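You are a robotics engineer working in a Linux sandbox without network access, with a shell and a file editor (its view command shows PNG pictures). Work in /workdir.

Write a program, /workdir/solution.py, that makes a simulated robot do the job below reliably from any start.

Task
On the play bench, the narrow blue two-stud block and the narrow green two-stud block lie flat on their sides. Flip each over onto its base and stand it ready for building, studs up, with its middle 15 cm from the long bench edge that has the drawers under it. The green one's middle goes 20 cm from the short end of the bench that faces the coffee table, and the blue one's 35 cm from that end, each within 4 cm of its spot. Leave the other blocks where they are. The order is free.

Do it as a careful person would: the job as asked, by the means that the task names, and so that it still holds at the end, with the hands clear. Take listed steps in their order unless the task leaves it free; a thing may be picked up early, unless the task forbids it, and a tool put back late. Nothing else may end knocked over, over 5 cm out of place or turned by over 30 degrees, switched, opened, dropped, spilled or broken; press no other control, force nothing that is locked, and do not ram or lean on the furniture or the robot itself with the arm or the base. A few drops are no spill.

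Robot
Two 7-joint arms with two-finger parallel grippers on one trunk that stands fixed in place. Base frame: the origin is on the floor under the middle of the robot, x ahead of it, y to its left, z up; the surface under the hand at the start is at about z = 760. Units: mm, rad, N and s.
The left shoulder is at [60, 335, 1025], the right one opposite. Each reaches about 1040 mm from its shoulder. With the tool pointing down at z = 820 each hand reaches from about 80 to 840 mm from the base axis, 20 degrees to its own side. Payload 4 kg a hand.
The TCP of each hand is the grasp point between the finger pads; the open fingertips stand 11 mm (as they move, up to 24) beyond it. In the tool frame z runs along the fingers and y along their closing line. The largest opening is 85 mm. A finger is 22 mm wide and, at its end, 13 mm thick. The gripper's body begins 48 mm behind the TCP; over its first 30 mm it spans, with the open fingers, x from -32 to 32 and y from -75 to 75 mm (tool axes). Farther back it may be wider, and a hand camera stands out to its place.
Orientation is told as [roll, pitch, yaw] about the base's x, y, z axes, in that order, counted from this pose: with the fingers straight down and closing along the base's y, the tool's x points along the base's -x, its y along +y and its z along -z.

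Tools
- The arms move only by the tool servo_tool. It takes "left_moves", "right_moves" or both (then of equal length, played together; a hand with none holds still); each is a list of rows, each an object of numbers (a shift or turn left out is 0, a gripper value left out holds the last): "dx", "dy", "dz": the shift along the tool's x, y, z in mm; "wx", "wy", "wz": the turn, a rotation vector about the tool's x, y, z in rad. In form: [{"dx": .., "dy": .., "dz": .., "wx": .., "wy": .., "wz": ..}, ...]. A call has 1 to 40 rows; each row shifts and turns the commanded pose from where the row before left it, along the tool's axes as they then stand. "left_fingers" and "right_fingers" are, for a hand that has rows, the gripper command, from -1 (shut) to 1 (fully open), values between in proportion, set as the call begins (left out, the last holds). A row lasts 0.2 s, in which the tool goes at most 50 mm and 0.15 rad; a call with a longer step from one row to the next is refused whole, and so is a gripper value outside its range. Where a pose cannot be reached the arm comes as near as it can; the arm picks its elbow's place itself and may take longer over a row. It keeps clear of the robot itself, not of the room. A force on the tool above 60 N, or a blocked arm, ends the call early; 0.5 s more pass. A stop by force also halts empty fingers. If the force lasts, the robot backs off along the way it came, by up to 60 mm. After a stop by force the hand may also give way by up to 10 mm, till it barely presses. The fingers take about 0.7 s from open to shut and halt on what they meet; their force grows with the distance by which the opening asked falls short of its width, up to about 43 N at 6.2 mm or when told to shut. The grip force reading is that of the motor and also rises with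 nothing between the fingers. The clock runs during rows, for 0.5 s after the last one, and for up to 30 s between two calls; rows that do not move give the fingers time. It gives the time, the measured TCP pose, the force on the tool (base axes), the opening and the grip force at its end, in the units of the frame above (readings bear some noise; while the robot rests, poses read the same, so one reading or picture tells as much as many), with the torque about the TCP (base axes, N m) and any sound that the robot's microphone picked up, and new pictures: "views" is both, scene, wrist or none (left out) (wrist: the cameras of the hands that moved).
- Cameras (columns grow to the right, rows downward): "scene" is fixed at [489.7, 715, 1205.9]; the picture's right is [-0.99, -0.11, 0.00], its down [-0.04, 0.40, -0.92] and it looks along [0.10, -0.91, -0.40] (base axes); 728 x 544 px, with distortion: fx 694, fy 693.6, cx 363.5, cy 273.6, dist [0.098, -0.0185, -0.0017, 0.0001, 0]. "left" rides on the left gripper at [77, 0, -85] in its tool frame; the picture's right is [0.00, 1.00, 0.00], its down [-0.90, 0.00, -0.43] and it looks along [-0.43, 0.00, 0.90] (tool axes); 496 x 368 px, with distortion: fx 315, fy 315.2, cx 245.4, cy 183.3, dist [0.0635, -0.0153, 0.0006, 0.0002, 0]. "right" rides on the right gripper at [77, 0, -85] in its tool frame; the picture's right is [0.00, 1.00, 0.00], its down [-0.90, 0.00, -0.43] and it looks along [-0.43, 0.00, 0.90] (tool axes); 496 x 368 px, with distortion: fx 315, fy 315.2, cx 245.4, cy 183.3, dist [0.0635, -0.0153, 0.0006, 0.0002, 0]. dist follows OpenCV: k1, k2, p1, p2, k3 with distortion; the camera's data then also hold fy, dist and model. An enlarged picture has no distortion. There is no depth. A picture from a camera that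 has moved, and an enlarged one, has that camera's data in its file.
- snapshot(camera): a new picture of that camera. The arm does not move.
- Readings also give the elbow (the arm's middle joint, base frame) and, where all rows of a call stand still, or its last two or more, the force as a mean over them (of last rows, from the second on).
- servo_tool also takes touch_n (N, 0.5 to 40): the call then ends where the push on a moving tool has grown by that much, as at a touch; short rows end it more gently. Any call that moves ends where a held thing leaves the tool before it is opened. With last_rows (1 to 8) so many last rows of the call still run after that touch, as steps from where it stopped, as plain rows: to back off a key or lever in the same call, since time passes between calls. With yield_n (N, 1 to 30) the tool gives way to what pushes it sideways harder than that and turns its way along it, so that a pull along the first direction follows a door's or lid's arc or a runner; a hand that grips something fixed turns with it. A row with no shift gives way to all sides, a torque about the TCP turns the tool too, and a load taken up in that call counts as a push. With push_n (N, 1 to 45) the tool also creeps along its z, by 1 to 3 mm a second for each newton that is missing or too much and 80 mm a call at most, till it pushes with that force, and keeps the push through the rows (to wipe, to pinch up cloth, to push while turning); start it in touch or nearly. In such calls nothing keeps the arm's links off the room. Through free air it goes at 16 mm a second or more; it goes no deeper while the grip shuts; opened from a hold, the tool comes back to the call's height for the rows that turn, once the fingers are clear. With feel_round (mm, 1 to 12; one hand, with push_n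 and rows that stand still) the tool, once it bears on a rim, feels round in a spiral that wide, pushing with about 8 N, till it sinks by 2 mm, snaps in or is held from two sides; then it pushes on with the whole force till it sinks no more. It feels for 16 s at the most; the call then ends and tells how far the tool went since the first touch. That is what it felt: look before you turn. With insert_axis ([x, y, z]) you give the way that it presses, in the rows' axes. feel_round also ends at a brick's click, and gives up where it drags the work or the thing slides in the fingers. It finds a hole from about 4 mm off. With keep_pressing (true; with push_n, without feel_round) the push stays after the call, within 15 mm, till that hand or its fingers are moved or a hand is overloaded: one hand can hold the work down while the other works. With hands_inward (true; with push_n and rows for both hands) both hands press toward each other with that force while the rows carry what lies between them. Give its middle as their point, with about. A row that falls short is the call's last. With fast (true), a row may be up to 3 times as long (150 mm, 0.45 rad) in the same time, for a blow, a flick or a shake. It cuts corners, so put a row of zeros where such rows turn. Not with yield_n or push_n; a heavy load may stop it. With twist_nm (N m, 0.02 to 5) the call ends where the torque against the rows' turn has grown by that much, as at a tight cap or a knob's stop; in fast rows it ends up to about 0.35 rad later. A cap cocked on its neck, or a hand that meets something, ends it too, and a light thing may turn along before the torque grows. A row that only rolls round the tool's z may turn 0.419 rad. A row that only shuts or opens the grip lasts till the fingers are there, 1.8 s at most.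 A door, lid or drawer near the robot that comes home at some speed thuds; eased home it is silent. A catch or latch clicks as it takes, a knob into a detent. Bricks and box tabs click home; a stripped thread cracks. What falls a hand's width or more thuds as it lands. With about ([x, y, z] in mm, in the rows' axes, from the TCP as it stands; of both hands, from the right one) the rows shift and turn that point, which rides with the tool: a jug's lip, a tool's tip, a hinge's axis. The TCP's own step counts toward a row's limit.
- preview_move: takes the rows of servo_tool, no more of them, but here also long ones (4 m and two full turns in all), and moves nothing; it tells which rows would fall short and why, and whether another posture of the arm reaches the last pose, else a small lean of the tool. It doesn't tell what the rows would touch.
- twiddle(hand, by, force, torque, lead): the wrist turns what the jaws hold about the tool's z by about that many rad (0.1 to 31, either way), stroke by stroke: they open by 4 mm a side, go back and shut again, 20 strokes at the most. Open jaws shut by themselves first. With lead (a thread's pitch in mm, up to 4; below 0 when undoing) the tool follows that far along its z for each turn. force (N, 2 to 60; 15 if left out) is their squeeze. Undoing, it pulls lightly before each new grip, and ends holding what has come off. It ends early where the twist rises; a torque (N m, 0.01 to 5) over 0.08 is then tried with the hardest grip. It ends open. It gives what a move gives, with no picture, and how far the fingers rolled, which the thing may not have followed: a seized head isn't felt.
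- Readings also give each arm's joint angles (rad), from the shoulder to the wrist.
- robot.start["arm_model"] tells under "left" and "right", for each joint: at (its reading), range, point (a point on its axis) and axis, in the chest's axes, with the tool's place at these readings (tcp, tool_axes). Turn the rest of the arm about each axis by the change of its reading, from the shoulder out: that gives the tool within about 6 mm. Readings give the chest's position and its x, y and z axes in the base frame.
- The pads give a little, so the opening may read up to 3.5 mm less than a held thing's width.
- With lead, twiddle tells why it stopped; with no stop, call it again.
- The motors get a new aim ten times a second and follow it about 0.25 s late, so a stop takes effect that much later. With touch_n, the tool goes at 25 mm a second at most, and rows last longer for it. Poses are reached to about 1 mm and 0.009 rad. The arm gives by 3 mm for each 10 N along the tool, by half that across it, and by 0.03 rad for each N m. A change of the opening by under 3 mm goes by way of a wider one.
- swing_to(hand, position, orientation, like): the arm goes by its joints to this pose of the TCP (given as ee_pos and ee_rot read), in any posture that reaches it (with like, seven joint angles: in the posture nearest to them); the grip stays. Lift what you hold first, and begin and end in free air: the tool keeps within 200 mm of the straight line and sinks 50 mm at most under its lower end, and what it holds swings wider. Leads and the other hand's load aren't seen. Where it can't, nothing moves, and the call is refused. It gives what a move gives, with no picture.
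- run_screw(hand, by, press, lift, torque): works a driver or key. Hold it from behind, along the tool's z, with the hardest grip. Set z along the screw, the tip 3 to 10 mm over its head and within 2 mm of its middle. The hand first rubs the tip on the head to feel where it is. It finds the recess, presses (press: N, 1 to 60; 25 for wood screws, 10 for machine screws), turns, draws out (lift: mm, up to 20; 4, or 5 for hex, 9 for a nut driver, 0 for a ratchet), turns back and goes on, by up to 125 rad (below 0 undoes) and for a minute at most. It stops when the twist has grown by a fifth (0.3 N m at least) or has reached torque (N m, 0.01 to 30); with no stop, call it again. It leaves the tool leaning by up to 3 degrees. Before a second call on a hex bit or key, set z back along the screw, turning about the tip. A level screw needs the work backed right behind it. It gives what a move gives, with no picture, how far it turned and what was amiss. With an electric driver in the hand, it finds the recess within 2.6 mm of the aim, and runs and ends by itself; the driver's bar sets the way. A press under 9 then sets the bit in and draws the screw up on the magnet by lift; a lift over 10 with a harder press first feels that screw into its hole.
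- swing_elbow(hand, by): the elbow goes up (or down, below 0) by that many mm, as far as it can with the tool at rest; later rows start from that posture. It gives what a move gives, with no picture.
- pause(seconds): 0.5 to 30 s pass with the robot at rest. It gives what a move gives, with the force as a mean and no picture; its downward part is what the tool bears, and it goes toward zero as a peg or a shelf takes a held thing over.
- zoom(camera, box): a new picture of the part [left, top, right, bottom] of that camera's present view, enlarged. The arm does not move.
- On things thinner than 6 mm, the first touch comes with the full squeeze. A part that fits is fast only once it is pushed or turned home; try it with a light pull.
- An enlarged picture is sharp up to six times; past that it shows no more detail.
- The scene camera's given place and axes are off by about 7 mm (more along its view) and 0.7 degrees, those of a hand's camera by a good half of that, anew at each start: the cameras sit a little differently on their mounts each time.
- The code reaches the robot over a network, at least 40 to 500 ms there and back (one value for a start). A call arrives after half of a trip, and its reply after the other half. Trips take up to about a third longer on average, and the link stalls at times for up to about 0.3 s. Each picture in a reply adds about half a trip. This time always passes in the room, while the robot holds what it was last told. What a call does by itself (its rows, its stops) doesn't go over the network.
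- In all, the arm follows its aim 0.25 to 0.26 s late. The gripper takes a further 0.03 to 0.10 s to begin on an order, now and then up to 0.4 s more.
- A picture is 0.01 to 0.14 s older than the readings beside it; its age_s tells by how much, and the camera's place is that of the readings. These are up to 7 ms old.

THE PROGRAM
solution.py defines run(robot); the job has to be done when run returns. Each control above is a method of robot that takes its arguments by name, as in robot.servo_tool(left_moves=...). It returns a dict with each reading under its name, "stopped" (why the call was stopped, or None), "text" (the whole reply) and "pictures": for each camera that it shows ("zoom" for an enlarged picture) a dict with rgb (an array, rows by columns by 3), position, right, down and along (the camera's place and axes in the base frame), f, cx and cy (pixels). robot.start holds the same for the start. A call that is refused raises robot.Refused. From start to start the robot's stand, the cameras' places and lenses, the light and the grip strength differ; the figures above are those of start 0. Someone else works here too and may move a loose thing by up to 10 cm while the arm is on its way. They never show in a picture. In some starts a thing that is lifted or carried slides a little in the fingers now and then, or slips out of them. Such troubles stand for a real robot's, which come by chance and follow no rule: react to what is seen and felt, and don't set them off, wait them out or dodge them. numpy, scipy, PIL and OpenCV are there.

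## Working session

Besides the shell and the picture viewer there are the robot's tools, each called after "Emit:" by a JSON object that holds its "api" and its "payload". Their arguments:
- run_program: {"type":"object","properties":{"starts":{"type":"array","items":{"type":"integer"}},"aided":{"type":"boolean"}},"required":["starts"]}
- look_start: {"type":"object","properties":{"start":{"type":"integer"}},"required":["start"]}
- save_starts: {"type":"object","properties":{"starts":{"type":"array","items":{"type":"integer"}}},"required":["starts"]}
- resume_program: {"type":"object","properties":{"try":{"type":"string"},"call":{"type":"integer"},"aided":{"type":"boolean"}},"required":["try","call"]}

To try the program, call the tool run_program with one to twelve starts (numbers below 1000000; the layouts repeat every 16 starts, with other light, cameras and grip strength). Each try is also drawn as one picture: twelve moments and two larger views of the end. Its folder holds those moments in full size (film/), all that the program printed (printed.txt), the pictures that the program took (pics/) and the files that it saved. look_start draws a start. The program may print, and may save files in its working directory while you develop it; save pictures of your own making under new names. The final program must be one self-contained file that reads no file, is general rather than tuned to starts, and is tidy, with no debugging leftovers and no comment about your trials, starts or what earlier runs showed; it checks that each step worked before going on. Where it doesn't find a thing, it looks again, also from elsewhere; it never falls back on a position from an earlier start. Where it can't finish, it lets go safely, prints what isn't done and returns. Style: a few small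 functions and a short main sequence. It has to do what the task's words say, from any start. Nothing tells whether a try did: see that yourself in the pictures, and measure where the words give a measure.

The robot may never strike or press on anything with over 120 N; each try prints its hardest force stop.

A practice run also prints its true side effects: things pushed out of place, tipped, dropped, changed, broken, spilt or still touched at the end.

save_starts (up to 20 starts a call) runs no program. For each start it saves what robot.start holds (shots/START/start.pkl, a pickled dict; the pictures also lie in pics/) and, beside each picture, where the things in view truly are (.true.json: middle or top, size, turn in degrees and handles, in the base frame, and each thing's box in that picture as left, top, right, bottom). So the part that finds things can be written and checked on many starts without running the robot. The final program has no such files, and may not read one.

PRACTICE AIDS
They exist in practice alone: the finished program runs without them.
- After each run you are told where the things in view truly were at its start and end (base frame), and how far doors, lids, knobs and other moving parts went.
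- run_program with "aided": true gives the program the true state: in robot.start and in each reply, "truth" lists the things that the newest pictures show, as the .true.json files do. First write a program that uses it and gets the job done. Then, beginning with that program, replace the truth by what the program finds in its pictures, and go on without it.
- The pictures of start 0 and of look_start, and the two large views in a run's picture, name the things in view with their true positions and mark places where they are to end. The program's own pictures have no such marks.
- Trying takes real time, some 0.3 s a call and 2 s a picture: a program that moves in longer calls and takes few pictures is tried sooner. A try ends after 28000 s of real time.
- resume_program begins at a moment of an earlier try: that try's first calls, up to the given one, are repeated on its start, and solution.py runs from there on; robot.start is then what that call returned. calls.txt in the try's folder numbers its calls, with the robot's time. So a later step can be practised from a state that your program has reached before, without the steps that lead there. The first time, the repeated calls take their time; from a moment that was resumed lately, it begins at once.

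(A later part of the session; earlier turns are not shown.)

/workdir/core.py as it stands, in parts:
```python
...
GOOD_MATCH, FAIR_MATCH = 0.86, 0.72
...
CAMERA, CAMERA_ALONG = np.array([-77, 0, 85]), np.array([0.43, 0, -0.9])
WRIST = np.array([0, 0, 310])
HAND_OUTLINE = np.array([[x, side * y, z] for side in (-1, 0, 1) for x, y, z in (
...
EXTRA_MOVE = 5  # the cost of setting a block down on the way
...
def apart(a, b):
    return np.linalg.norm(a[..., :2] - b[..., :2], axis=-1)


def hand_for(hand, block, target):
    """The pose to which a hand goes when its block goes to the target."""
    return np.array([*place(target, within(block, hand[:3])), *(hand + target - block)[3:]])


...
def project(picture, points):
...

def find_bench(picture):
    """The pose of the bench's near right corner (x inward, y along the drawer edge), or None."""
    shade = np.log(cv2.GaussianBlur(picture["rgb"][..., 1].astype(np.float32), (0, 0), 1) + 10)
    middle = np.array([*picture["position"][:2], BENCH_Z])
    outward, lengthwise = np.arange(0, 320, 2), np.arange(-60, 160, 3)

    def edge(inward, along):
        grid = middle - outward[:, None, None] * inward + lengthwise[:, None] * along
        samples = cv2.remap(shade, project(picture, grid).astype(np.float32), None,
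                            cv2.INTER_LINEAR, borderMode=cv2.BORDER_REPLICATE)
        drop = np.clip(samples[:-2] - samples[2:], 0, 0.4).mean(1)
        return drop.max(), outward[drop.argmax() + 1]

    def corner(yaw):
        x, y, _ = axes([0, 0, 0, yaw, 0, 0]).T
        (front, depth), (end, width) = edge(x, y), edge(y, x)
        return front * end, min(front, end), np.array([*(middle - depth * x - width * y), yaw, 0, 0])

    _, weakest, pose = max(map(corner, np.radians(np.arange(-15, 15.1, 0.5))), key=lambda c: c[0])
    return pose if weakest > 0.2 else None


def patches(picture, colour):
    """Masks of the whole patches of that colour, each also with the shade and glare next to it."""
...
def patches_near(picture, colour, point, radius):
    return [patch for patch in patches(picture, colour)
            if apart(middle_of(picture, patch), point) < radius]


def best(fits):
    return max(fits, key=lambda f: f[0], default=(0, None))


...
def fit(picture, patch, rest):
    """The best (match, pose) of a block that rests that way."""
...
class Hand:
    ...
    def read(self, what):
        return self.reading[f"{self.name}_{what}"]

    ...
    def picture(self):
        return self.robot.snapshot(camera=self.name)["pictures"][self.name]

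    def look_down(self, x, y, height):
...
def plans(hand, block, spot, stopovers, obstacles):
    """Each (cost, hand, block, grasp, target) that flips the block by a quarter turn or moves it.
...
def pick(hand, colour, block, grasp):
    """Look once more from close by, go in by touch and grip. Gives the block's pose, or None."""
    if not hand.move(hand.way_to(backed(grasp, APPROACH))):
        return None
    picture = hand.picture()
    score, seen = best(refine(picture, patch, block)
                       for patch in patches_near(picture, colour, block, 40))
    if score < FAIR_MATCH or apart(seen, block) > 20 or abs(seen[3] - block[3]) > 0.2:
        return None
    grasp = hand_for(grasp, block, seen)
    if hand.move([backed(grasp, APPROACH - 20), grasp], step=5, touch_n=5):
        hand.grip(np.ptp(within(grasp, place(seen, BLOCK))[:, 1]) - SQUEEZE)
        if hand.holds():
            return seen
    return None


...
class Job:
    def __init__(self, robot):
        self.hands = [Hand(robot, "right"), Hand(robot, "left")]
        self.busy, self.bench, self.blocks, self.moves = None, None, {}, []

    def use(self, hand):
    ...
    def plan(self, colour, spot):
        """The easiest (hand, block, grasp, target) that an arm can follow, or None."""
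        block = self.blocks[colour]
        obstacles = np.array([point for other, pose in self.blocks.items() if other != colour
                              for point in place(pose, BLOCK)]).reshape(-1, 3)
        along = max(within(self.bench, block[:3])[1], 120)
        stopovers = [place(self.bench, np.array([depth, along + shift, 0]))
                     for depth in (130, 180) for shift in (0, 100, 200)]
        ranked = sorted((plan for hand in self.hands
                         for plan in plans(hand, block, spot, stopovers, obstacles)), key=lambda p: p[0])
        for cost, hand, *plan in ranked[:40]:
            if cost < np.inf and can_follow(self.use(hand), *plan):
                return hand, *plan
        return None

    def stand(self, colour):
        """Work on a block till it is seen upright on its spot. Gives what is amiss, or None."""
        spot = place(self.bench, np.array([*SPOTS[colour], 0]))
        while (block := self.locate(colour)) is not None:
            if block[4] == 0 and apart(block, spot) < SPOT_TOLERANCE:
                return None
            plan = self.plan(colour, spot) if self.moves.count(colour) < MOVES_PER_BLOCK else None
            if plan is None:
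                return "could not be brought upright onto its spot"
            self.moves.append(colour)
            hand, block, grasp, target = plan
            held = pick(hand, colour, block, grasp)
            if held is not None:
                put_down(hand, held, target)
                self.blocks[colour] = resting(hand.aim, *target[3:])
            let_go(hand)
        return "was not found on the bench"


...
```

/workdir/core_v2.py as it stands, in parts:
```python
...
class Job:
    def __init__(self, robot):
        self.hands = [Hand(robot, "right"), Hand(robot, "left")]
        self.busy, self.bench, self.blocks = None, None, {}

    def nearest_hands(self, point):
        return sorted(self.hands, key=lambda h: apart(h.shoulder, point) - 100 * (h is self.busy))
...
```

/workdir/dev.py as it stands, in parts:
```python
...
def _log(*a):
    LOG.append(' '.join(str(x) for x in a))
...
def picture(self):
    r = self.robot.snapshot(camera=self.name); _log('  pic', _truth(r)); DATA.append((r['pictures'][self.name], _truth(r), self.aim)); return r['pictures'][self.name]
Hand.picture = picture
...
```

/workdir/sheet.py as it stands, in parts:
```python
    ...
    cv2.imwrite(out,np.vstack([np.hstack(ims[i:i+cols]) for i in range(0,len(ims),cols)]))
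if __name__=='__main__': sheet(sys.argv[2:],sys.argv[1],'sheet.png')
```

Emit:
{"api": "run_program", "payload": {"starts": [9,11,12,13,14,15,16,17,18,19,20,21], "aided": true}}

```text
start 9: the program ran to its end; ended at 187 s after 85 calls; force stops 0; side effects: none; picture: runs/008_start9/film.png
truly, at the start (base frame, mm): two-stud block middle [664.0, 210.0, 776.0], turned -90.0 degrees; two-stud block middle [726.0, -240.0, 776.0], turned -90.0 degrees; eight-stud block middle [833.0, 310.0, 789.0], turned -47.0 degrees
truly, at the end (base frame, mm): two-stud block middle [645.0, -4.0, 789.0], turned 180.0 degrees; two-stud block middle [647.0, -158.0, 789.0], turned 30.0 degrees; eight-stud block middle [833.0, 310.0, 789.0], turned -47.0 degrees; square block middle [832.0, 434.0, 789.0], turned -42.0 degrees
truly, parts that move: right bench drawer slides from 0 (shut) to 360 (open) mm: 0 at the start, 0 to 0 on the way, 0 at the end; middle bench drawer slides from 0 (shut) to 360 (open) mm: 0 at the start, 0 to 0 on the way, 0 at the end
The green block stands on its spot.
The blue block stands on its spot.

start 11: the program ran to its end; ended at 175 s after 81 calls; force stops 0; side effects: none; picture: runs/008_start11/film.png
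truly, at the start (base frame, mm): two-stud block middle [714.0, 210.0, 776.0], turned -90.0 degrees; two-stud block middle [776.0, -240.0, 776.0], turned -90.0 degrees
truly, at the end (base frame, mm): two-stud block middle [707.0, 3.0, 789.0], turned -150.0 degrees; two-stud block middle [704.0, -147.0, 789.0], turned 150.0 degrees; eight-stud block middle [883.0, 310.0, 789.0], turned -47.0 degrees
The green block stands on its spot.
The blue block stands on its spot.

start 12: the program ran to its end; ended at 390 s after 158 calls; force stops 0; side effects: none; picture: runs/008_start12/film.png
truly, at the start (base frame, mm): two-stud block middle [714.0, 160.0, 776.0], turned -90.0 degrees; two-stud block middle [776.0, -290.0, 776.0], turned -90.0 degrees; eight-stud block middle [883.0, 260.0, 789.0], turned -47.0 degrees
truly, at the end (base frame, mm): two-stud block middle [705.0, -58.0, 776.0], turned -150.0 degrees; two-stud block middle [701.0, -199.0, 789.0], turned 150.0 degrees; square block middle [882.0, 384.0, 789.0], turned -42.0 degrees
The green block stands on its spot.
Not done: the blue block could not be brought upright onto its spot.

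start 13: the program ran to its end; ended at 225 s after 116 calls; force stops 0; side effects: none; picture: runs/008_start13/film.png
truly, at the start (base frame, mm): two-stud block middle [714.0, 210.0, 776.0], turned -90.0 degrees; two-stud block middle [776.0, -240.0, 776.0], turned -90.0 degrees
truly, at the end (base frame, mm): two-stud block middle [702.0, 6.0, 789.0], turned -156.0 degrees; two-stud block middle [700.0, -142.0, 789.0], turned 150.0 degrees; eight-stud block middle [883.0, 310.0, 789.0], turned -47.0 degrees
The green block stands on its spot.
The blue block stands on its spot.

start 14: the program ran to its end; ended at 165 s after 68 calls; force stops 0; side effects: none; picture: runs/008_start14/film.png
truly, at the start (base frame, mm): two-stud block middle [714.0, 210.0, 776.0], turned -90.0 degrees; two-stud block middle [776.0, -240.0, 776.0], turned -90.0 degrees
truly, at the end (base frame, mm): two-stud block middle [702.0, 3.0, 789.0], turned -150.0 degrees; two-stud block middle [702.0, -145.0, 789.0], turned 150.0 degrees; eight-stud block middle [883.0, 310.0, 789.0], turned -47.0 degrees
The green block stands on its spot.
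The blue block stands on its spot.

start 15: the program ran to its end; ended at 144 s after 68 calls; force stops 0; side effects: none; picture: runs/008_start15/film.png
truly, at the start (base frame, mm): two-stud block middle [714.0, 210.0, 776.0], turned -90.0 degrees; two-stud block middle [776.0, -240.0, 776.0], turned -90.0 degrees; eight-stud block middle [883.0, 310.0, 789.0], turned -47.0 degrees
truly, at the end (base frame, mm): two-stud block middle [707.0, 4.0, 789.0], turned -150.0 degrees; two-stud block middle [706.0, -147.0, 789.0], turned 150.0 degrees; eight-stud block middle [883.0, 310.0, 789.0], turned -47.0 degrees
truly, parts that move: right bench drawer slides from 0 (shut) to 360 (open) mm: 0 at the start, 0 to 0 on the way, 0 at the end; middle bench drawer slides from 0 (shut) to 360 (open) mm: 0 at the start, 0 to 0 on the way, 0 at the end
The green block stands on its spot.
The blue block stands on its spot.

start 16: the program ran to its end; ended at 162 s after 68 calls; force stops 0; side effects: none; picture: runs/008_start16/film.png
truly, at the start (base frame, mm): two-stud block middle [664.0, 210.0, 776.0], turned -90.0 degrees; two-stud block middle [726.0, -240.0, 776.0], turned -90.0 degrees; eight-stud block middle [833.0, 310.0, 789.0], turned -47.0 degrees
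truly, at the end (base frame, mm): two-stud block middle [649.0, 3.0, 789.0], turned -180.0 degrees; two-stud block middle [649.0, -147.0, 789.0], turned 180.0 degrees
The green block stands on its spot.
The blue block stands on its spot.

start 17: the program ran to its end; ended at 231 s after 105 calls; force stops 0; side effects: none; picture: runs/008_start17/film.png
truly, at the start (base frame, mm): two-stud block middle [714.0, 160.0, 776.0], turned -90.0 degrees; two-stud block middle [776.0, -290.0, 776.0], turned -90.0 degrees
truly, at the end (base frame, mm): two-stud block middle [704.0, -45.0, 789.0], turned -151.0 degrees; two-stud block middle [703.0, -201.0, 789.0], turned 150.0 degrees; square block middle [882.0, 384.0, 789.0], turned -42.0 degrees
The green block stands on its spot.
The blue block stands on its spot.

start 18: the program ran to its end; ended at 242 s after 122 calls; force stops 0; side effects: none; picture: runs/008_start18/film.png
truly, at the start (base frame, mm): two-stud block middle [714.0, 210.0, 776.0], turned -90.0 degrees; two-stud block middle [776.0, -240.0, 776.0], turned -90.0 degrees; eight-stud block middle [883.0, 310.0, 789.0], turned -47.0 degrees
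truly, at the end (base frame, mm): two-stud block middle [703.0, 3.0, 789.0], turned -150.0 degrees; two-stud block middle [706.0, -146.0, 789.0], turned 150.0 degrees
The green block stands on its spot.
The blue block stands on its spot.

start 19: the program ran to its end; ended at 147 s after 68 calls; force stops 0; side effects: none; picture: runs/008_start19/film.png
truly, at the start (base frame, mm): two-stud block middle [664.0, 210.0, 776.0], turned -90.0 degrees; two-stud block middle [726.0, -240.0, 776.0], turned -90.0 degrees
truly, at the end (base frame, mm): two-stud block middle [644.0, 4.0, 789.0], turned 180.0 degrees; two-stud block middle [645.0, -146.0, 789.0], turned -180.0 degrees; eight-stud block middle [833.0, 310.0, 789.0], turned -47.0 degrees; square block middle [832.0, 434.0, 789.0], turned -42.0 degrees
The green block stands on its spot.
The blue block stands on its spot.

start 20: the program ran to its end; ended at 148 s after 68 calls; force stops 0; side effects: none; picture: runs/008_start20/film.png
truly, at the start (base frame, mm): two-stud block middle [714.0, 160.0, 776.0], turned -90.0 degrees; two-stud block middle [776.0, -290.0, 776.0], turned -90.0 degrees; eight-stud block middle [883.0, 260.0, 789.0], turned -47.0 degrees
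truly, at the end (base frame, mm): two-stud block middle [703.0, -43.0, 789.0], turned -151.0 degrees; two-stud block middle [703.0, -196.0, 789.0], turned 150.0 degrees; square block middle [882.0, 384.0, 789.0], turned -42.0 degrees
truly, parts that move: right bench drawer slides from 0 (shut) to 360 (open) mm: 0 at the start, 0 to 0 on the way, 0 at the end; middle bench drawer slides from 0 (shut) to 360 (open) mm: 0 at the start, 0 to 0 on the way, 0 at the end
The green block stands on its spot.
The blue block stands on its spot.

start 21: the program ran to its end; ended at 167 s after 77 calls; force stops 0; side effects: none; picture: runs/008_start21/film.png
truly, at the start (base frame, mm): two-stud block middle [714.0, 210.0, 776.0], turned -90.0 degrees; two-stud block middle [776.0, -240.0, 776.0], turned -90.0 degrees; eight-stud block middle [883.0, 310.0, 789.0], turned -47.0 degrees; right bench drawer middle [773.0, 25.0, 632.0], slid to 0.0 (shut 0.0, open 360.0)
truly, at the end (base frame, mm): two-stud block middle [704.0, 1.0, 789.0], turned -150.0 degrees; two-stud block middle [702.0, -149.0, 789.0], turned 150.0 degrees; eight-stud block middle [883.0, 310.0, 789.0], turned -47.0 degrees
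truly, parts that move: right bench drawer slides from 0 (shut) to 360 (open) mm: 0 at the start, 0 to 0 on the way, 0 at the end
The green block stands on its spot.
The blue block stands on its spot.
```

```bash
cd /workdir && grep -E 'PLAN|SEEN|HELD|unreach' runs/008_start12/log.txt | cut -c1-250 | awk '!/unreach/ || ++n<5'; grep -c unreach runs/008_*/log.txt | tr '\n' ' '
```

```text
SEEN green [777 -289 776|180 90 0]
PLAN ('right', ['[777 -289 776|180 90 0]', '[776 -289 786|180 50 0]', '[700 -200 789|60 0 0]'])
  HELD [696 -208 815|-120 40 180] [([714.0, 160.0, 776.0], -90.0, 90), ([701.0, -199.0, 816.0], 150.0, 0)]
SEEN green [701 -197 789|60 0 0]
SEEN blue [704 162 776|0 90 0]
PLAN ('left', ['[704 162 776|180 -90 0]', '[694 162 786|180 20 0]', '[680 262 776|270 -90 0]'])
  HELD [679 252 812|-90 20 360] [([679.0, 273.0, 802.0], -1.0, 90), ([701.0, -199.0, 789.0], 150.0, 0)]
SEEN blue [670 277 776|89 90 0]
PLAN ('left', ['[670 277 776|89 90 0]', '[670 278 786|89 50 0]', '[700 -50 789|300 0 0]'])
  HELD [696 -41 815|120 40 180] [([699.0, -46.0, 805.0], -150.0, 35), ([701.0, -199.0, 789.0], 150.0, 0)]
SEEN blue [696 -55 776|300 90 0]
PLAN ('left', ['[696 -55 776|300 90 0]', '[691 -46 786|300 -20 0]', '[680 145 776|240 90 0]'])
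SEEN blue [695 -55 776|299 90 0]
PLAN ('left', ['[695 -55 776|299 90 0]', '[690 -46 786|299 -20 0]', '[680 145 776|240 90 0]'])
SEEN blue [695 -55 776|299 90 0]
PLAN ('left', ['[695 -55 776|299 90 0]', '[690 -46 786|299 -20 0]', '[680 145 776|240 90 0]'])
SEEN blue [696 -55 776|299 90 0]
PLAN ('left', ['[696 -55 776|299 90 0]', '[691 -46 786|299 -20 0]', '[680 145 776|240 90 0]'])
SEEN blue [695 -55 776|299 90 0]
PLAN ('left', ['[695 -55 776|299 90 0]', '[690 -46 786|299 -20 0]', '[680 145 776|240 90 0]'])
SEEN blue [695 -54 776|299 90 0]
PLAN ('left', ['[695 -54 776|299 90 0]', '[690 -46 786|299 -20 0]', '[680 146 776|240 90 0]'])
SEEN blue [695 -55 776|300 90 0]
PLAN ('left', ['[695 -55 776|300 90 0]', '[690 -46 786|300 -20 0]', '[680 145 776|240 90 0]'])
SEEN blue [695 -55 776|299 90 0]
PLAN ('left', ['[695 -55 776|299 90 0]', '[690 -46 786|299 -20 0]', '[680 145 776|240 90 0]'])
SEEN blue [695 -55 776|300 90 0]
PLAN ('left', ['[695 -55 776|300 90 0]', '[691 -46 786|300 -20 0]', '[680 145 776|240 90 0]'])
SEEN blue [695 -55 776|299 90 0]
PLAN ('left', ['[695 -55 776|299 90 0]', '[691 -46 786|299 -20 0]', '[680 145 776|240 90 0]'])
SEEN blue [695 -55 776|300 90 0]
SEEN green [702 -198 789|60 0 0]
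SEEN blue [706 -55 776|300 90 0]
runs/008_start11/log.txt:0 runs/008_start12/log.txt:0 runs/008_start13/log.txt:0 runs/008_start14/log.txt:0 runs/008_start15/log.txt:0 runs/008_start16/log.txt:0 runs/008_start17/log.txt:0 runs/008_start18/log.txt:0 runs/008_start19/log.txt:0 runs/008_start20/log.txt:0 runs/008_start21/log.txt:0 runs/008_start9/log.txt:0 
```

View /workdir/runs/008_start12/film.png

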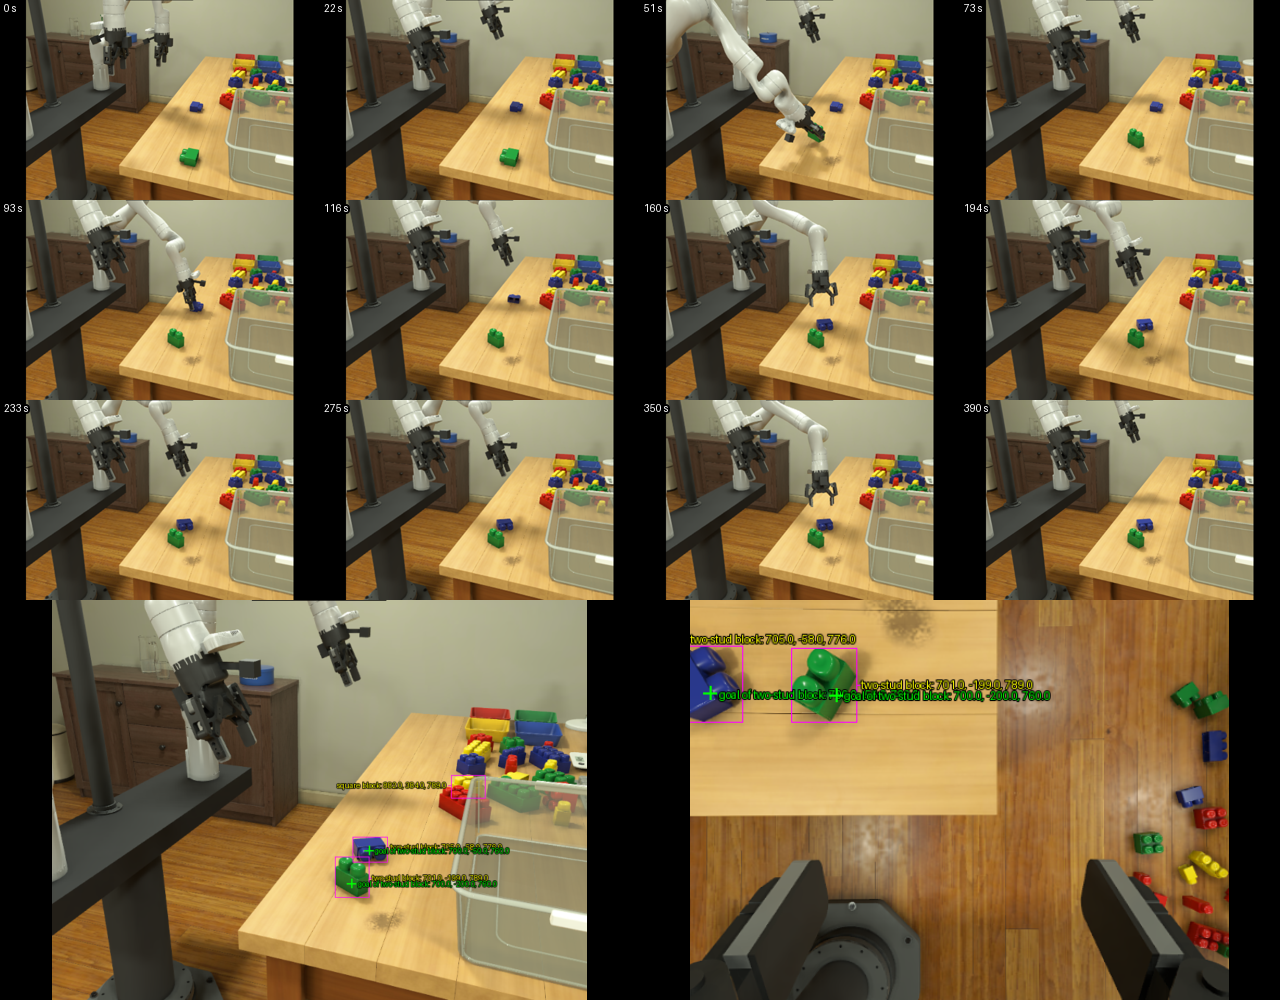

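```bash
cd /workdir && grep -v '    fit' runs/008_start12/log.txt | grep -A9 -m2 "PLAN ('left', \['\[69" | cut -c1-230; grep -B1 -A3 "REFINE" runs/008_start12/log.txt | grep -v '    fit' | sed -n 7,22p | cut -c1-200;  python - <<'E'
import pickle,cv2,numpy as np
from core import *
D=pickle.load(open('runs/008_start12/data.pkl','rb'))
idx=[i for i,(p,t,a) in enumerate(D) if a[2]<900]
ims=[]
for i in idx[1:4]+[idx[1]-1]:
    p=D[i][0]; im=np.ascontiguousarray(p['rgb'][...,::-1]).copy(); c=np.array(D[i][1][0][0]); u=project(p,c)
    cv2.circle(im,tuple(int(x) for x in u),3,(0,255,255),-1)
    for q in patches(p,'blue'): cv2.drawContours(im,cv2.findContours(q,0,1)[0],-1,(0,0,255),1)
    ims.append(im)
cv2.imwrite('sheet.png',np.vstack([np.hstack(ims[:2]),np.hstack(ims[2:])]))
E
```

```text
PLAN ('left', ['[696 -55 776|300 90 0]', '[691 -46 786|300 -20 0]', '[680 145 776|240 90 0]'])
  move left [677 -22 861|300 -20 0] miss [ 0.5  1.   0.1 -0.1 -0.1  0.3] True t=159.9 gap 85.3 j [ 0.6  0.9  0.4  1.1 -0.7  1.  -2.2] elb 1274 
  pic [([705.0, -58.0, 776.0], -150.0, 90), ([701.0, -199.0, 789.0], 150.0, 0)]
  REFINE 0.7 [696 -55 776|300 90 0] -> [720 -84 776|325 90 0]
  REFINE 0.983 [696 -55 776|300 90 0] -> [709 -70 776|299 90 0]
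  grip 85 0.0 [-0.6, -0.3, -0.2] z 861.0 t=161.8 gap 85.3 j [ 0.6  0.9  0.4  1.1 -0.7  1.  -2.2] elb 1274 
  move left [663 2 936|300 -20 0] miss [ 1.1  1.2 -0.6 -0.2 -0.   0.2] True t=163.8 gap 85.3 j [ 0.6  0.8  0.4  1.1 -0.6  1.1 -2.2] elb 1311 
  move left [664 85 979|180 25 0] miss [ 0.9  1.2 -0.5 -0.3  0.1  0. ] True t=169.0 gap 85.3 j [ 0.6  0.6  0.2  1.3  0.1  0.8 -0.5] elb 1368 
  pic [([705.0, -58.0, 776.0], -150.0, 90), ([701.0, -199.0, 789.0], 150.0, 0)]
  move left [663 -56 979|180 25 0] miss [ 1.2  1.  -1.4 -0.2  0.2  0.1] True t=173.0 gap 85.3 j [ 0.8  0.8  0.2  1.   0.1  1.  -0.7] elb 1321 
--
PLAN ('left', ['[695 -55 776|299 90 0]', '[690 -46 786|299 -20 0]', '[680 145 776|240 90 0]'])
  move left [677 -22 861|299 -20 0] miss [ 0.7  0.5 -1.1 -0.2  0.2 -0.1] True t=180.9 gap 85.3 j [ 0.6  0.9  0.4  1.1 -0.6  1.  -2.2] elb 1272 
  pic [([705.0, -58.0, 776.0], -150.0, 90), ([701.0, -199.0, 789.0], 150.0, 0)]
  REFINE 0.665 [695 -55 776|299 90 0] -> [723 -90 776|300 90 0]
  REFINE 0.98 [695 -55 776|299 90 0] -> [709 -70 776|299 90 0]
  grip 85 0.1 [0.5, 0.1, -0.1] z 860.1 t=182.8 gap 85.3 j [ 0.6  0.9  0.4  1.1 -0.6  1.  -2.2] elb 1272 
  move left [663 2 936|299 -20 0] miss [ 0.3  1.3  0.2 -0.2  0.2 -0.1] True t=184.8 gap 85.3 j [ 0.6  0.8  0.4  1.1 -0.6  1.1 -2.2] elb 1314 
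  move left [664 85 979|180 25 0] miss [ 0.5  1.2 -0.7 -0.3  0.1  0.2] True t=190.0 gap 85.3 j [ 0.6  0.6  0.2  1.3  0.1  0.8 -0.5] elb 1368 
  pic [([705.0, -58.0, 776.0], -150.0, 90), ([701.0, -199.0, 789.0], 150.0, 0)]
  move left [663 -56 979|180 25 0] miss [ 1.1  1.3  0.1 -0.1  0.1  0.3] True t=194.3 gap 85.3 j [ 0.8  0.8  0.2  1.   0.1  1.  -0.7] elb 1320 
--
  pic [([714.0, 160.0, 776.0], -90.0, 90), ([701.0, -199.0, 789.0], 150.0, 0)]
  REFINE 0.975 [704 162 776|180 -90 0] -> [706 163 776|180 -90 0]
  REFINE 0.974 [704 162 776|180 -90 0] -> [705 162 776|179 -90 0]
  move left [696 163 786|180 20 0] miss [-1.3  0.4 -0.1 -0.   0.2  0.3] True t=90.5 gap 85.1 j [ 0.3  0.9  0.1  1.4  0.1  0.5 -0.4] elb 1295 
  grip 62.5 13.1 [0.7, 0.2, -0.2] z 786.3 t=92.6 gap 65.9 j [ 0.3  0.9  0.1  1.4  0.1  0.5 -0.4] elb 1293 
  move left [680 252 811|270 20 0] miss [-1.2 -0.4  0.6  0.1 -0.  -0.1] True t=96.9 gap 65.9 j [ 0.5  1.1  0.6  1.  -0.2  1.2 -1.7] elb 1221 
--
  pic [([679.0, 274.0, 776.0], -1.0, 90), ([701.0, -199.0, 789.0], 150.0, 0), ([997.0, 635.0, 789.0], -90.0, 0)]
  REFINE 0.948 [670 277 776|89 90 0] -> [683 283 776|89 90 0]
  REFINE 0.978 [670 277 776|89 90 0] -> [683 283 776|88 90 0]
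  move left [683 284 786|88 50 0] miss [-0.8  0.6 -0.3 -0.1 -0.2  0.4] True t=126.8 gap 85.3 j [-0.5  1.3 -0.7  0.9 -0.2  1.2  1.9] elb 1123 
  grip 62.50000000000003 13.2 [-0.6, -0.5, 0.7] z 786.0 t=128.3 gap 65.6 j [-0.5  1.3 -0.7  0.9 -0.2  1.2  1.9] elb 1122 
  move left [696 -41 815|300 -40 0] miss [ 0.7  0.1  0.1  0.2 -0.  -0. ] True t=135.5 gap 65.6 j [ 0.4  1.   0.   1.4 -1.1  0.5 -1.5] elb 1269 
--
  pic [([705.0, -58.0, 776.0], -150.0, 90), ([701.0, -199.0, 789.0], 150.0, 0)]
```

View /workdir/sheet.png

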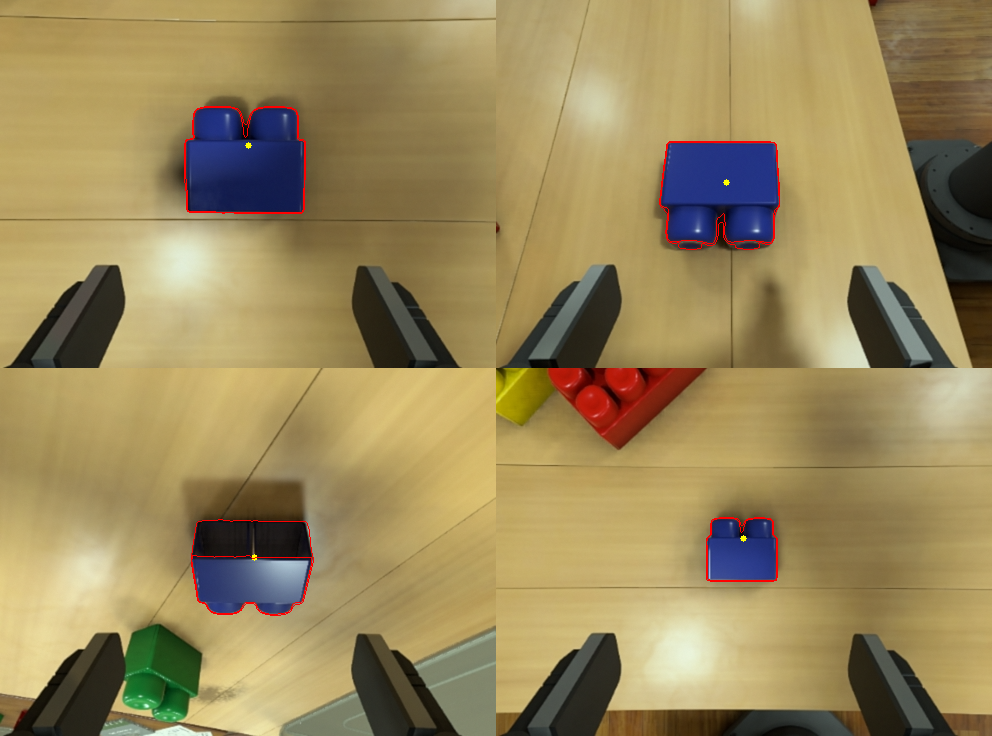

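```bash
cd /workdir && cat > t8.py <<'E'
import pickle,glob,numpy as np,cv2,sys
from core import *
def offset(picture):
    shade=np.log(cv2.GaussianBlur(picture["rgb"][...,0].astype(np.float32),(0,0),1)+10)
    edges=np.clip(cv2.Sobel(shade,-1,1,0),-1,1)[230:330]
    w=edges.shape[1]
    r=cv2.matchTemplate(-edges[:,::-1][:,:240],edges[:,60:180],cv2.TM_CCOEFF_NORMED)[0]
    u0=(w-1-(r.argmax()-60))/2
    return -(u0-picture['cx'])*114/picture['f'],r.max()
for f in sorted(glob.glob('runs/00[78]_*/data.pkl')):
    D=pickle.load(open(f,'rb')); H={}
    for p,t,a in D[:24]:
        key=round(p['cx'],2); h=H.setdefault(key,dict(d=[],e=[],c=[],n=[]))
        d,c=offset(p); h['d'].append(d); h['c'].append(c)
        if a[2]<900 and len(t)>=2:
            h['n'].append(round(d,1))
            for col,(c,yaw,tilt) in zip(('blue','green'),t):
                c=np.array(c)
                if apart(c,a)<90 and tilt>45 and len(h['e'])<2:
                    s,b=best(fit(p,q,'side') for q in patches_near(p,col,c,30))
                    if b is not None: h['e'].append(round(float((c-b[:3])@p['right']),1))
    print(f.split('/')[1],' | '.join(f"est {np.median(h['d']):.1f} ({min(h['d']):.1f}..{max(h['d']):.1f}) corr>{min(h['c']):.2f} true {h['e']}" for h in H.values()),flush=True)
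E
python t8.py
```

```text
007_start1 est 0.9 (0.9..3.9) corr>0.50 true [3.8, 0.2]
007_start10 est 0.7 (0.5..0.7) corr>0.67 true [0.8, -0.7]
007_start2 est -0.0 (-2.4..0.1) corr>0.59 true [-2.1, -0.4]
007_start3 est -0.2 (-0.2..0.9) corr>0.68 true [-0.0, 0.8]
007_start4 est -0.9 (-0.9..5.0) corr>0.41 true [-1.2, 4.0]
007_start5 est -1.5 (-2.8..-1.5) corr>0.58 true [-2.3, -1.3]
007_start6 est -0.4 (-2.6..-0.4) corr>0.29 true [1.6, -0.0]
007_start7 est -3.3 (-3.3..-3.3) corr>0.51 true [-2.5, -2.2]
007_start8 est -3.1 (-3.1..-2.6) corr>0.57 true [-3.5, -2.4]
007_start9 est -0.0 (-2.2..-0.0) corr>0.60 true [-0.3, 0.2]
008_start11 est -4.0 (-4.0..1.0) corr>0.41 true [1.2, -3.7]
008_start12 est 3.2 (0.9..3.2) corr>0.50 true [0.9, 2.7]
008_start13 est 4.7 (-1.3..4.8) corr>0.41 true [4.6, 5.1]
008_start14 est 2.7 (-2.0..2.7) corr>0.56 true [2.1, -2.4]
008_start15 est 4.5 (-3.3..4.5) corr>0.33 true [4.1, -1.8]
008_start16 est 5.0 (-6.6..5.0) corr>0.39 true [4.9, -6.0]
008_start17 est -3.3 (-5.1..-3.3) corr>0.17 true [-5.2, -2.5]
008_start18 est 0.9 (0.9..2.1) corr>0.67 true [2.3, 1.0]
008_start19 est 1.2 (1.2..3.8) corr>0.44 true [1.9, 4.1]
008_start20 est 2.3 (2.3..3.0) corr>0.59 true [2.7, 3.0]
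008_start21 est -0.6 (-0.9..-0.6) corr>0.63 true [0.3, 0.1]
008_start9 est -0.0 (-2.2..-0.0) corr>0.60 true [-0.2, -1.2]
```

```bash
cd /workdir && python - <<'E'
s=open('core.py').read()
def rep(a,b):
    global s
    assert s.count(a)==1,(a,s.count(a))
    s=s.replace(a,b)
rep('''def find_bench(picture):
    """The pose of the bench's near right corner (x inward, y along the drawer edge), or None."""
    shade = np.log(cv2.GaussianBlur(picture["rgb"][..., 1].astype(np.float32), (0, 0), 1) + 10)
''','''def brightness(picture):
    return np.log(cv2.GaussianBlur(picture["rgb"][..., 1].astype(np.float32), (0, 0), 1) + 10)


def centred(picture):
    """Correct a hand camera's place sideways, by the line about which the open fingers mirror."""
    edges = np.clip(cv2.Sobel(brightness(picture), -1, 1, 0), -1, 1)[FINGER_ROWS]
    likeness = cv2.matchTemplate(-edges[:, :-281:-1], edges[:, 80:200], cv2.TM_CCOEFF_NORMED)
    line = (edges.shape[1] - 1 + 80 - likeness.argmax()) / 2
    shift = (picture["cx"] - line) * FINGER_DEPTH / picture["f"]
    return {**picture, "position": picture["position"] + shift * picture["right"]}


def find_bench(picture):
    """The pose of the bench's near right corner (x inward, y along the drawer edge), or None."""
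    shade = brightness(picture)
''')
rep('WRIST = np.array','FINGER_ROWS, FINGER_DEPTH = slice(230, 330), 114  # the fingertips, seen by that camera\nWRIST = np.array')
rep('''        return self.robot.snapshot(camera=self.name)["pictures"][self.name]
''','''        return centred(self.robot.snapshot(camera=self.name)["pictures"][self.name])
''')
rep('patches_near(picture, colour, block, 40))','patches_near(picture, colour, block, 50))')
rep('if score < FAIR_MATCH or apart(seen, block) > 20 or abs(seen[3] - block[3]) > 0.2:','if score < FAIR_MATCH or abs(seen[3] - block[3]) > 0.3:')
rep('''        self.busy, self.bench, self.blocks, self.moves = None, None, {}, []
''','''        self.busy, self.bench, self.blocks = None, None, {}
        self.moves, self.failed_grasps = [], []
''')
rep('''        ranked = sorted((plan for hand in self.hands
                         for plan in plans(hand, block, spot, stopovers, obstacles)), key=lambda p: p[0])
        for cost, hand, *plan in ranked[:40]:
''','''        options = [plan for hand in self.hands for plan in plans(hand, block, spot, stopovers, obstacles)]
        options.sort(key=lambda p: p[0] + EXTRA_MOVE * sum(alike(p[3], g) for g in self.failed_grasps))
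        for cost, hand, *plan in options[:40]:
''')
rep('''            if held is not None:
                put_down''','''            if held is None:
                self.failed_grasps.append(grasp)
            else:
                put_down''')
rep('''def hand_for(''','''def alike(a, b):
    return apart(a, b) < 20 and np.abs(a - b)[3:].max() < 0.2


def hand_for(''')
open('core.py','w').write(s)
d=open('dev.py').read()
d=d.replace("return r['pictures'][self.name]","c = centred(r['pictures'][self.name]); _log('    fit shift', round((c['position'] - r['pictures'][self.name]['position']) @ c['right'], 1)); return c")
open('dev.py','w').write(d)
E
cat > t8.py <<'E'
import pickle,glob,numpy as np,sys
from core import *
for f in sorted(glob.glob(sys.argv[1])):
    D=pickle.load(open(f,'rb'))
    d=np.array([(centred(p)['position']-p['position'])@p['right'] for p,t,a in D]).round(1)
    print(f.split('/')[1],dict(zip(*[x.tolist() for x in np.unique(d,return_counts=True)])))
E
python t8.py 'runs/00[78]_*/data.pkl'; cat core.py dev.py > solution.py; python cover.py | tail -2
```

```text
007_start1 {0.7: 3, 0.9: 9, 3.8: 2, 3.9: 8}
007_start10 {0.5: 9, 0.7: 10}
007_start2 {-2.2: 9, -2.0: 1, -0.0: 15}
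007_start3 {-0.2: 10, 0.9: 9}
007_start4 {-0.9: 10, 4.5: 1, 4.7: 4, 4.8: 4}
007_start5 {-2.6: 9, -1.5: 10}
007_start6 {-2.6: 3, -2.4: 10, -0.4: 18}
007_start7 {-3.1: 24, -2.9: 1}
007_start8 {-2.9: 10, -2.4: 9}
007_start9 {-2.2: 1, -2.0: 25, -0.0: 47}
008_start11 {-4.0: 1, -3.8: 11, 0.9: 10}
008_start12 {0.9: 9, 1.0: 1, 2.9: 1, 3.0: 38}
008_start13 {-1.1: 9, 4.5: 7, 4.7: 15}
008_start14 {-1.8: 9, 2.5: 10}
008_start15 {-3.1: 5, -2.9: 4, 3.9: 1, 4.1: 1, 4.3: 8}
008_start16 {-6.4: 5, -6.2: 4, 4.7: 2, 4.8: 8}
008_start17 {-4.7: 4, -4.6: 3, -4.4: 2, -3.1: 19}
008_start18 {0.9: 21, 2.0: 10}
008_start19 {1.2: 10, 3.6: 9}
008_start20 {2.1: 10, 2.9: 1, 3.0: 8}
008_start21 {-0.8: 7, -0.6: 14, -0.4: 1}
008_start9 {-2.0: 10, -0.0: 12}
   left ['[680 260 776|90 90 0]', '[680 261 786|90 50 0]', '[700 -50 789|300 0 0]', '[695 -42 790|300 -40 0]']
1.8788583278656006
```

Emit:
{"api": "run_program", "payload": {"starts": [12,22,23,24,25,26,27,28,29,30,31,32], "aided": true}}

```text
start 12: the program ran to its end; ended at 343 s after 133 calls; force stops 0; side effects: none; picture: runs/009_start12/film.png
truly, at the start (base frame, mm): two-stud block middle [714.0, 160.0, 776.0], turned -90.0 degrees; two-stud block middle [776.0, -290.0, 776.0], turned -90.0 degrees; eight-stud block middle [883.0, 260.0, 789.0], turned -47.0 degrees
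truly, at the end (base frame, mm): two-stud block middle [704.0, -58.0, 789.0], turned -150.0 degrees; two-stud block middle [700.0, -200.0, 789.0], turned 150.0 degrees; square block middle [882.0, 384.0, 789.0], turned -42.0 degrees
The green block stands on its spot.
The blue block stands on its spot.

start 22: the program ran to its end; ended at 164 s after 68 calls; force stops 0; side effects: none; picture: runs/009_start22/film.png
truly, at the start (base frame, mm): two-stud block middle [664.0, 210.0, 776.0], turned -90.0 degrees; two-stud block middle [726.0, -240.0, 776.0], turned -90.0 degrees
truly, at the end (base frame, mm): two-stud block middle [650.0, -2.0, 789.0], turned -180.0 degrees; two-stud block middle [650.0, -153.0, 789.0], turned -180.0 degrees; eight-stud block middle [833.0, 310.0, 789.0], turned -47.0 degrees; square block middle [832.0, 434.0, 789.0], turned -42.0 degrees
The green block stands on its spot.
The blue block stands on its spot.

start 23: the program ran to its end; ended at 176 s after 77 calls; force stops 0; side effects: none; picture: runs/009_start23/film.png
truly, at the start (base frame, mm): two-stud block middle [714.0, 160.0, 776.0], turned -90.0 degrees; two-stud block middle [776.0, -290.0, 776.0], turned -90.0 degrees
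truly, at the end (base frame, mm): two-stud block middle [699.0, -51.0, 789.0], turned -150.0 degrees; two-stud block middle [698.0, -200.0, 789.0], turned 150.0 degrees; square block middle [882.0, 384.0, 789.0], turned -42.0 degrees
The green block stands on its spot.
The blue block stands on its spot.

start 24: the program ran to its end; ended at 174 s after 68 calls; force stops 0; side effects: none; picture: runs/009_start24/film.png
truly, at the start (base frame, mm): two-stud block middle [714.0, 210.0, 776.0], turned -90.0 degrees; two-stud block middle [776.0, -240.0, 776.0], turned -90.0 degrees; eight-stud block middle [883.0, 310.0, 789.0], turned -47.0 degrees; right bench drawer middle [773.0, 25.0, 632.0], slid to 0.0 (shut 0.0, open 360.0)
truly, at the end (base frame, mm): two-stud block middle [702.0, 3.0, 789.0], turned -150.0 degrees; two-stud block middle [700.0, -147.0, 789.0], turned 150.0 degrees
truly, parts that move: right bench drawer slides from 0 (shut) to 360 (open) mm: 0 at the start, 0 to 0 on the way, 0 at the end
The green block stands on its spot.
The blue block stands on its spot.

start 25: the program ran to its end; ended at 157 s after 68 calls; force stops 0; side effects: none; picture: runs/009_start25/film.png
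truly, at the start (base frame, mm): two-stud block middle [664.0, 210.0, 776.0], turned -90.0 degrees; two-stud block middle [726.0, -240.0, 776.0], turned -90.0 degrees; eight-stud block middle [833.0, 310.0, 789.0], turned -47.0 degrees; right bench drawer middle [723.0, 25.0, 632.0], slid to 0.0 (shut 0.0, open 360.0); square block middle [832.0, 434.0, 789.0], turned -42.0 degrees
truly, at the end (base frame, mm): two-stud block middle [657.0, 0.0, 789.0], turned -180.0 degrees; two-stud block middle [655.0, -149.0, 789.0], turned -180.0 degrees; eight-stud block middle [833.0, 310.0, 789.0], turned -47.0 degrees; square block middle [832.0, 434.0, 789.0], turned -42.0 degrees
truly, parts that move: right bench drawer slides from 0 (shut) to 360 (open) mm: 0 at the start, 0 to 0 on the way, 0 at the end
The green block stands on its spot.
The blue block stands on its spot.

start 26: the program ran to its end; ended at 188 s after 84 calls; force stops 0; side effects: none; picture: runs/009_start26/film.png
truly, at the start (base frame, mm): two-stud block middle [714.0, 160.0, 776.0], turned -90.0 degrees; two-stud block middle [776.0, -290.0, 776.0], turned -90.0 degrees; eight-stud block middle [883.0, 260.0, 789.0], turned -47.0 degrees
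truly, at the end (base frame, mm): two-stud block middle [704.0, -54.0, 789.0], turned -150.0 degrees; two-stud block middle [703.0, -205.0, 789.0], turned 150.0 degrees; square block middle [882.0, 384.0, 789.0], turned -42.0 degrees
truly, parts that move: right bench drawer slides from 0 (shut) to 360 (open) mm: 0 at the start, 0 to 0 on the way, 0 at the end; middle bench drawer slides from 0 (shut) to 360 (open) mm: 0 at the start, 0 to 0 on the way, 0 at the end
The green block stands on its spot.
The blue block stands on its spot.

start 27: the program ran to its end; ended at 158 s after 68 calls; force stops 0; side effects: none; picture: runs/009_start27/film.png
truly, at the start (base frame, mm): two-stud block middle [714.0, 210.0, 776.0], turned -90.0 degrees; two-stud block middle [776.0, -240.0, 776.0], turned -90.0 degrees
truly, at the end (base frame, mm): two-stud block middle [704.0, 6.0, 789.0], turned -150.0 degrees; two-stud block middle [704.0, -146.0, 789.0], turned 150.0 degrees; eight-stud block middle [883.0, 310.0, 789.0], turned -47.0 degrees
The green block stands on its spot.
The blue block stands on its spot.

start 28: the program ran to its end; ended at 176 s after 77 calls; force stops 0; side effects: none; picture: runs/009_start28/film.png
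truly, at the start (base frame, mm): two-stud block middle [714.0, 160.0, 776.0], turned -90.0 degrees; two-stud block middle [776.0, -290.0, 776.0], turned -90.0 degrees; eight-stud block middle [883.0, 260.0, 789.0], turned -47.0 degrees
truly, at the end (base frame, mm): two-stud block middle [704.0, -50.0, 789.0], turned -150.0 degrees; two-stud block middle [706.0, -198.0, 789.0], turned 150.0 degrees; square block middle [882.0, 384.0, 789.0], turned -42.0 degrees
The green block stands on its spot.
The blue block stands on its spot.

start 29: the program ran to its end; ended at 171 s after 68 calls; force stops 0; side effects: none; picture: runs/009_start29/film.png
truly, at the start (base frame, mm): two-stud block middle [714.0, 210.0, 776.0], turned -90.0 degrees; two-stud block middle [776.0, -240.0, 776.0], turned -90.0 degrees
truly, at the end (base frame, mm): two-stud block middle [707.0, 2.0, 789.0], turned -150.0 degrees; two-stud block middle [708.0, -149.0, 789.0], turned 150.0 degrees; eight-stud block middle [883.0, 310.0, 789.0], turned -47.0 degrees
The green block stands on its spot.
The blue block stands on its spot.

start 30: the program ran to its end; ended at 188 s after 77 calls; force stops 0; side effects: none; picture: runs/009_start30/film.png
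truly, at the start (base frame, mm): two-stud block middle [714.0, 210.0, 776.0], turned -90.0 degrees; two-stud block middle [776.0, -240.0, 776.0], turned -90.0 degrees
truly, at the end (base frame, mm): two-stud block middle [706.0, 0.0, 789.0], turned -150.0 degrees; two-stud block middle [701.0, -150.0, 789.0], turned 150.0 degrees; eight-stud block middle [883.0, 310.0, 789.0], turned -47.0 degrees
The green block stands on its spot.
The blue block stands on its spot.

start 31: the program ran to its end; ended at 184 s after 68 calls; force stops 0; side effects: none; picture: runs/009_start31/film.png
truly, at the start (base frame, mm): two-stud block middle [714.0, 210.0, 776.0], turned -90.0 degrees; two-stud block middle [776.0, -240.0, 776.0], turned -90.0 degrees; eight-stud block middle [883.0, 310.0, 789.0], turned -47.0 degrees
truly, at the end (base frame, mm): two-stud block middle [702.0, 0.0, 789.0], turned -150.0 degrees; two-stud block middle [701.0, -149.0, 789.0], turned 150.0 degrees
The green block stands on its spot.
The blue block stands on its spot.

start 32: the program ran to its end; ended at 206 s after 83 calls; force stops 0; side effects: none; picture: runs/009_start32/film.png
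truly, at the start (base frame, mm): two-stud block middle [664.0, 210.0, 776.0], turned -90.0 degrees; two-stud block middle [726.0, -240.0, 776.0], turned -90.0 degrees
truly, at the end (base frame, mm): two-stud block middle [648.0, -1.0, 789.0], turned -180.0 degrees; two-stud block middle [647.0, -152.0, 789.0], turned -180.0 degrees; eight-stud block middle [833.0, 310.0, 789.0], turned -47.0 degrees
The green block stands on its spot.
The blue block stands on its spot.
```

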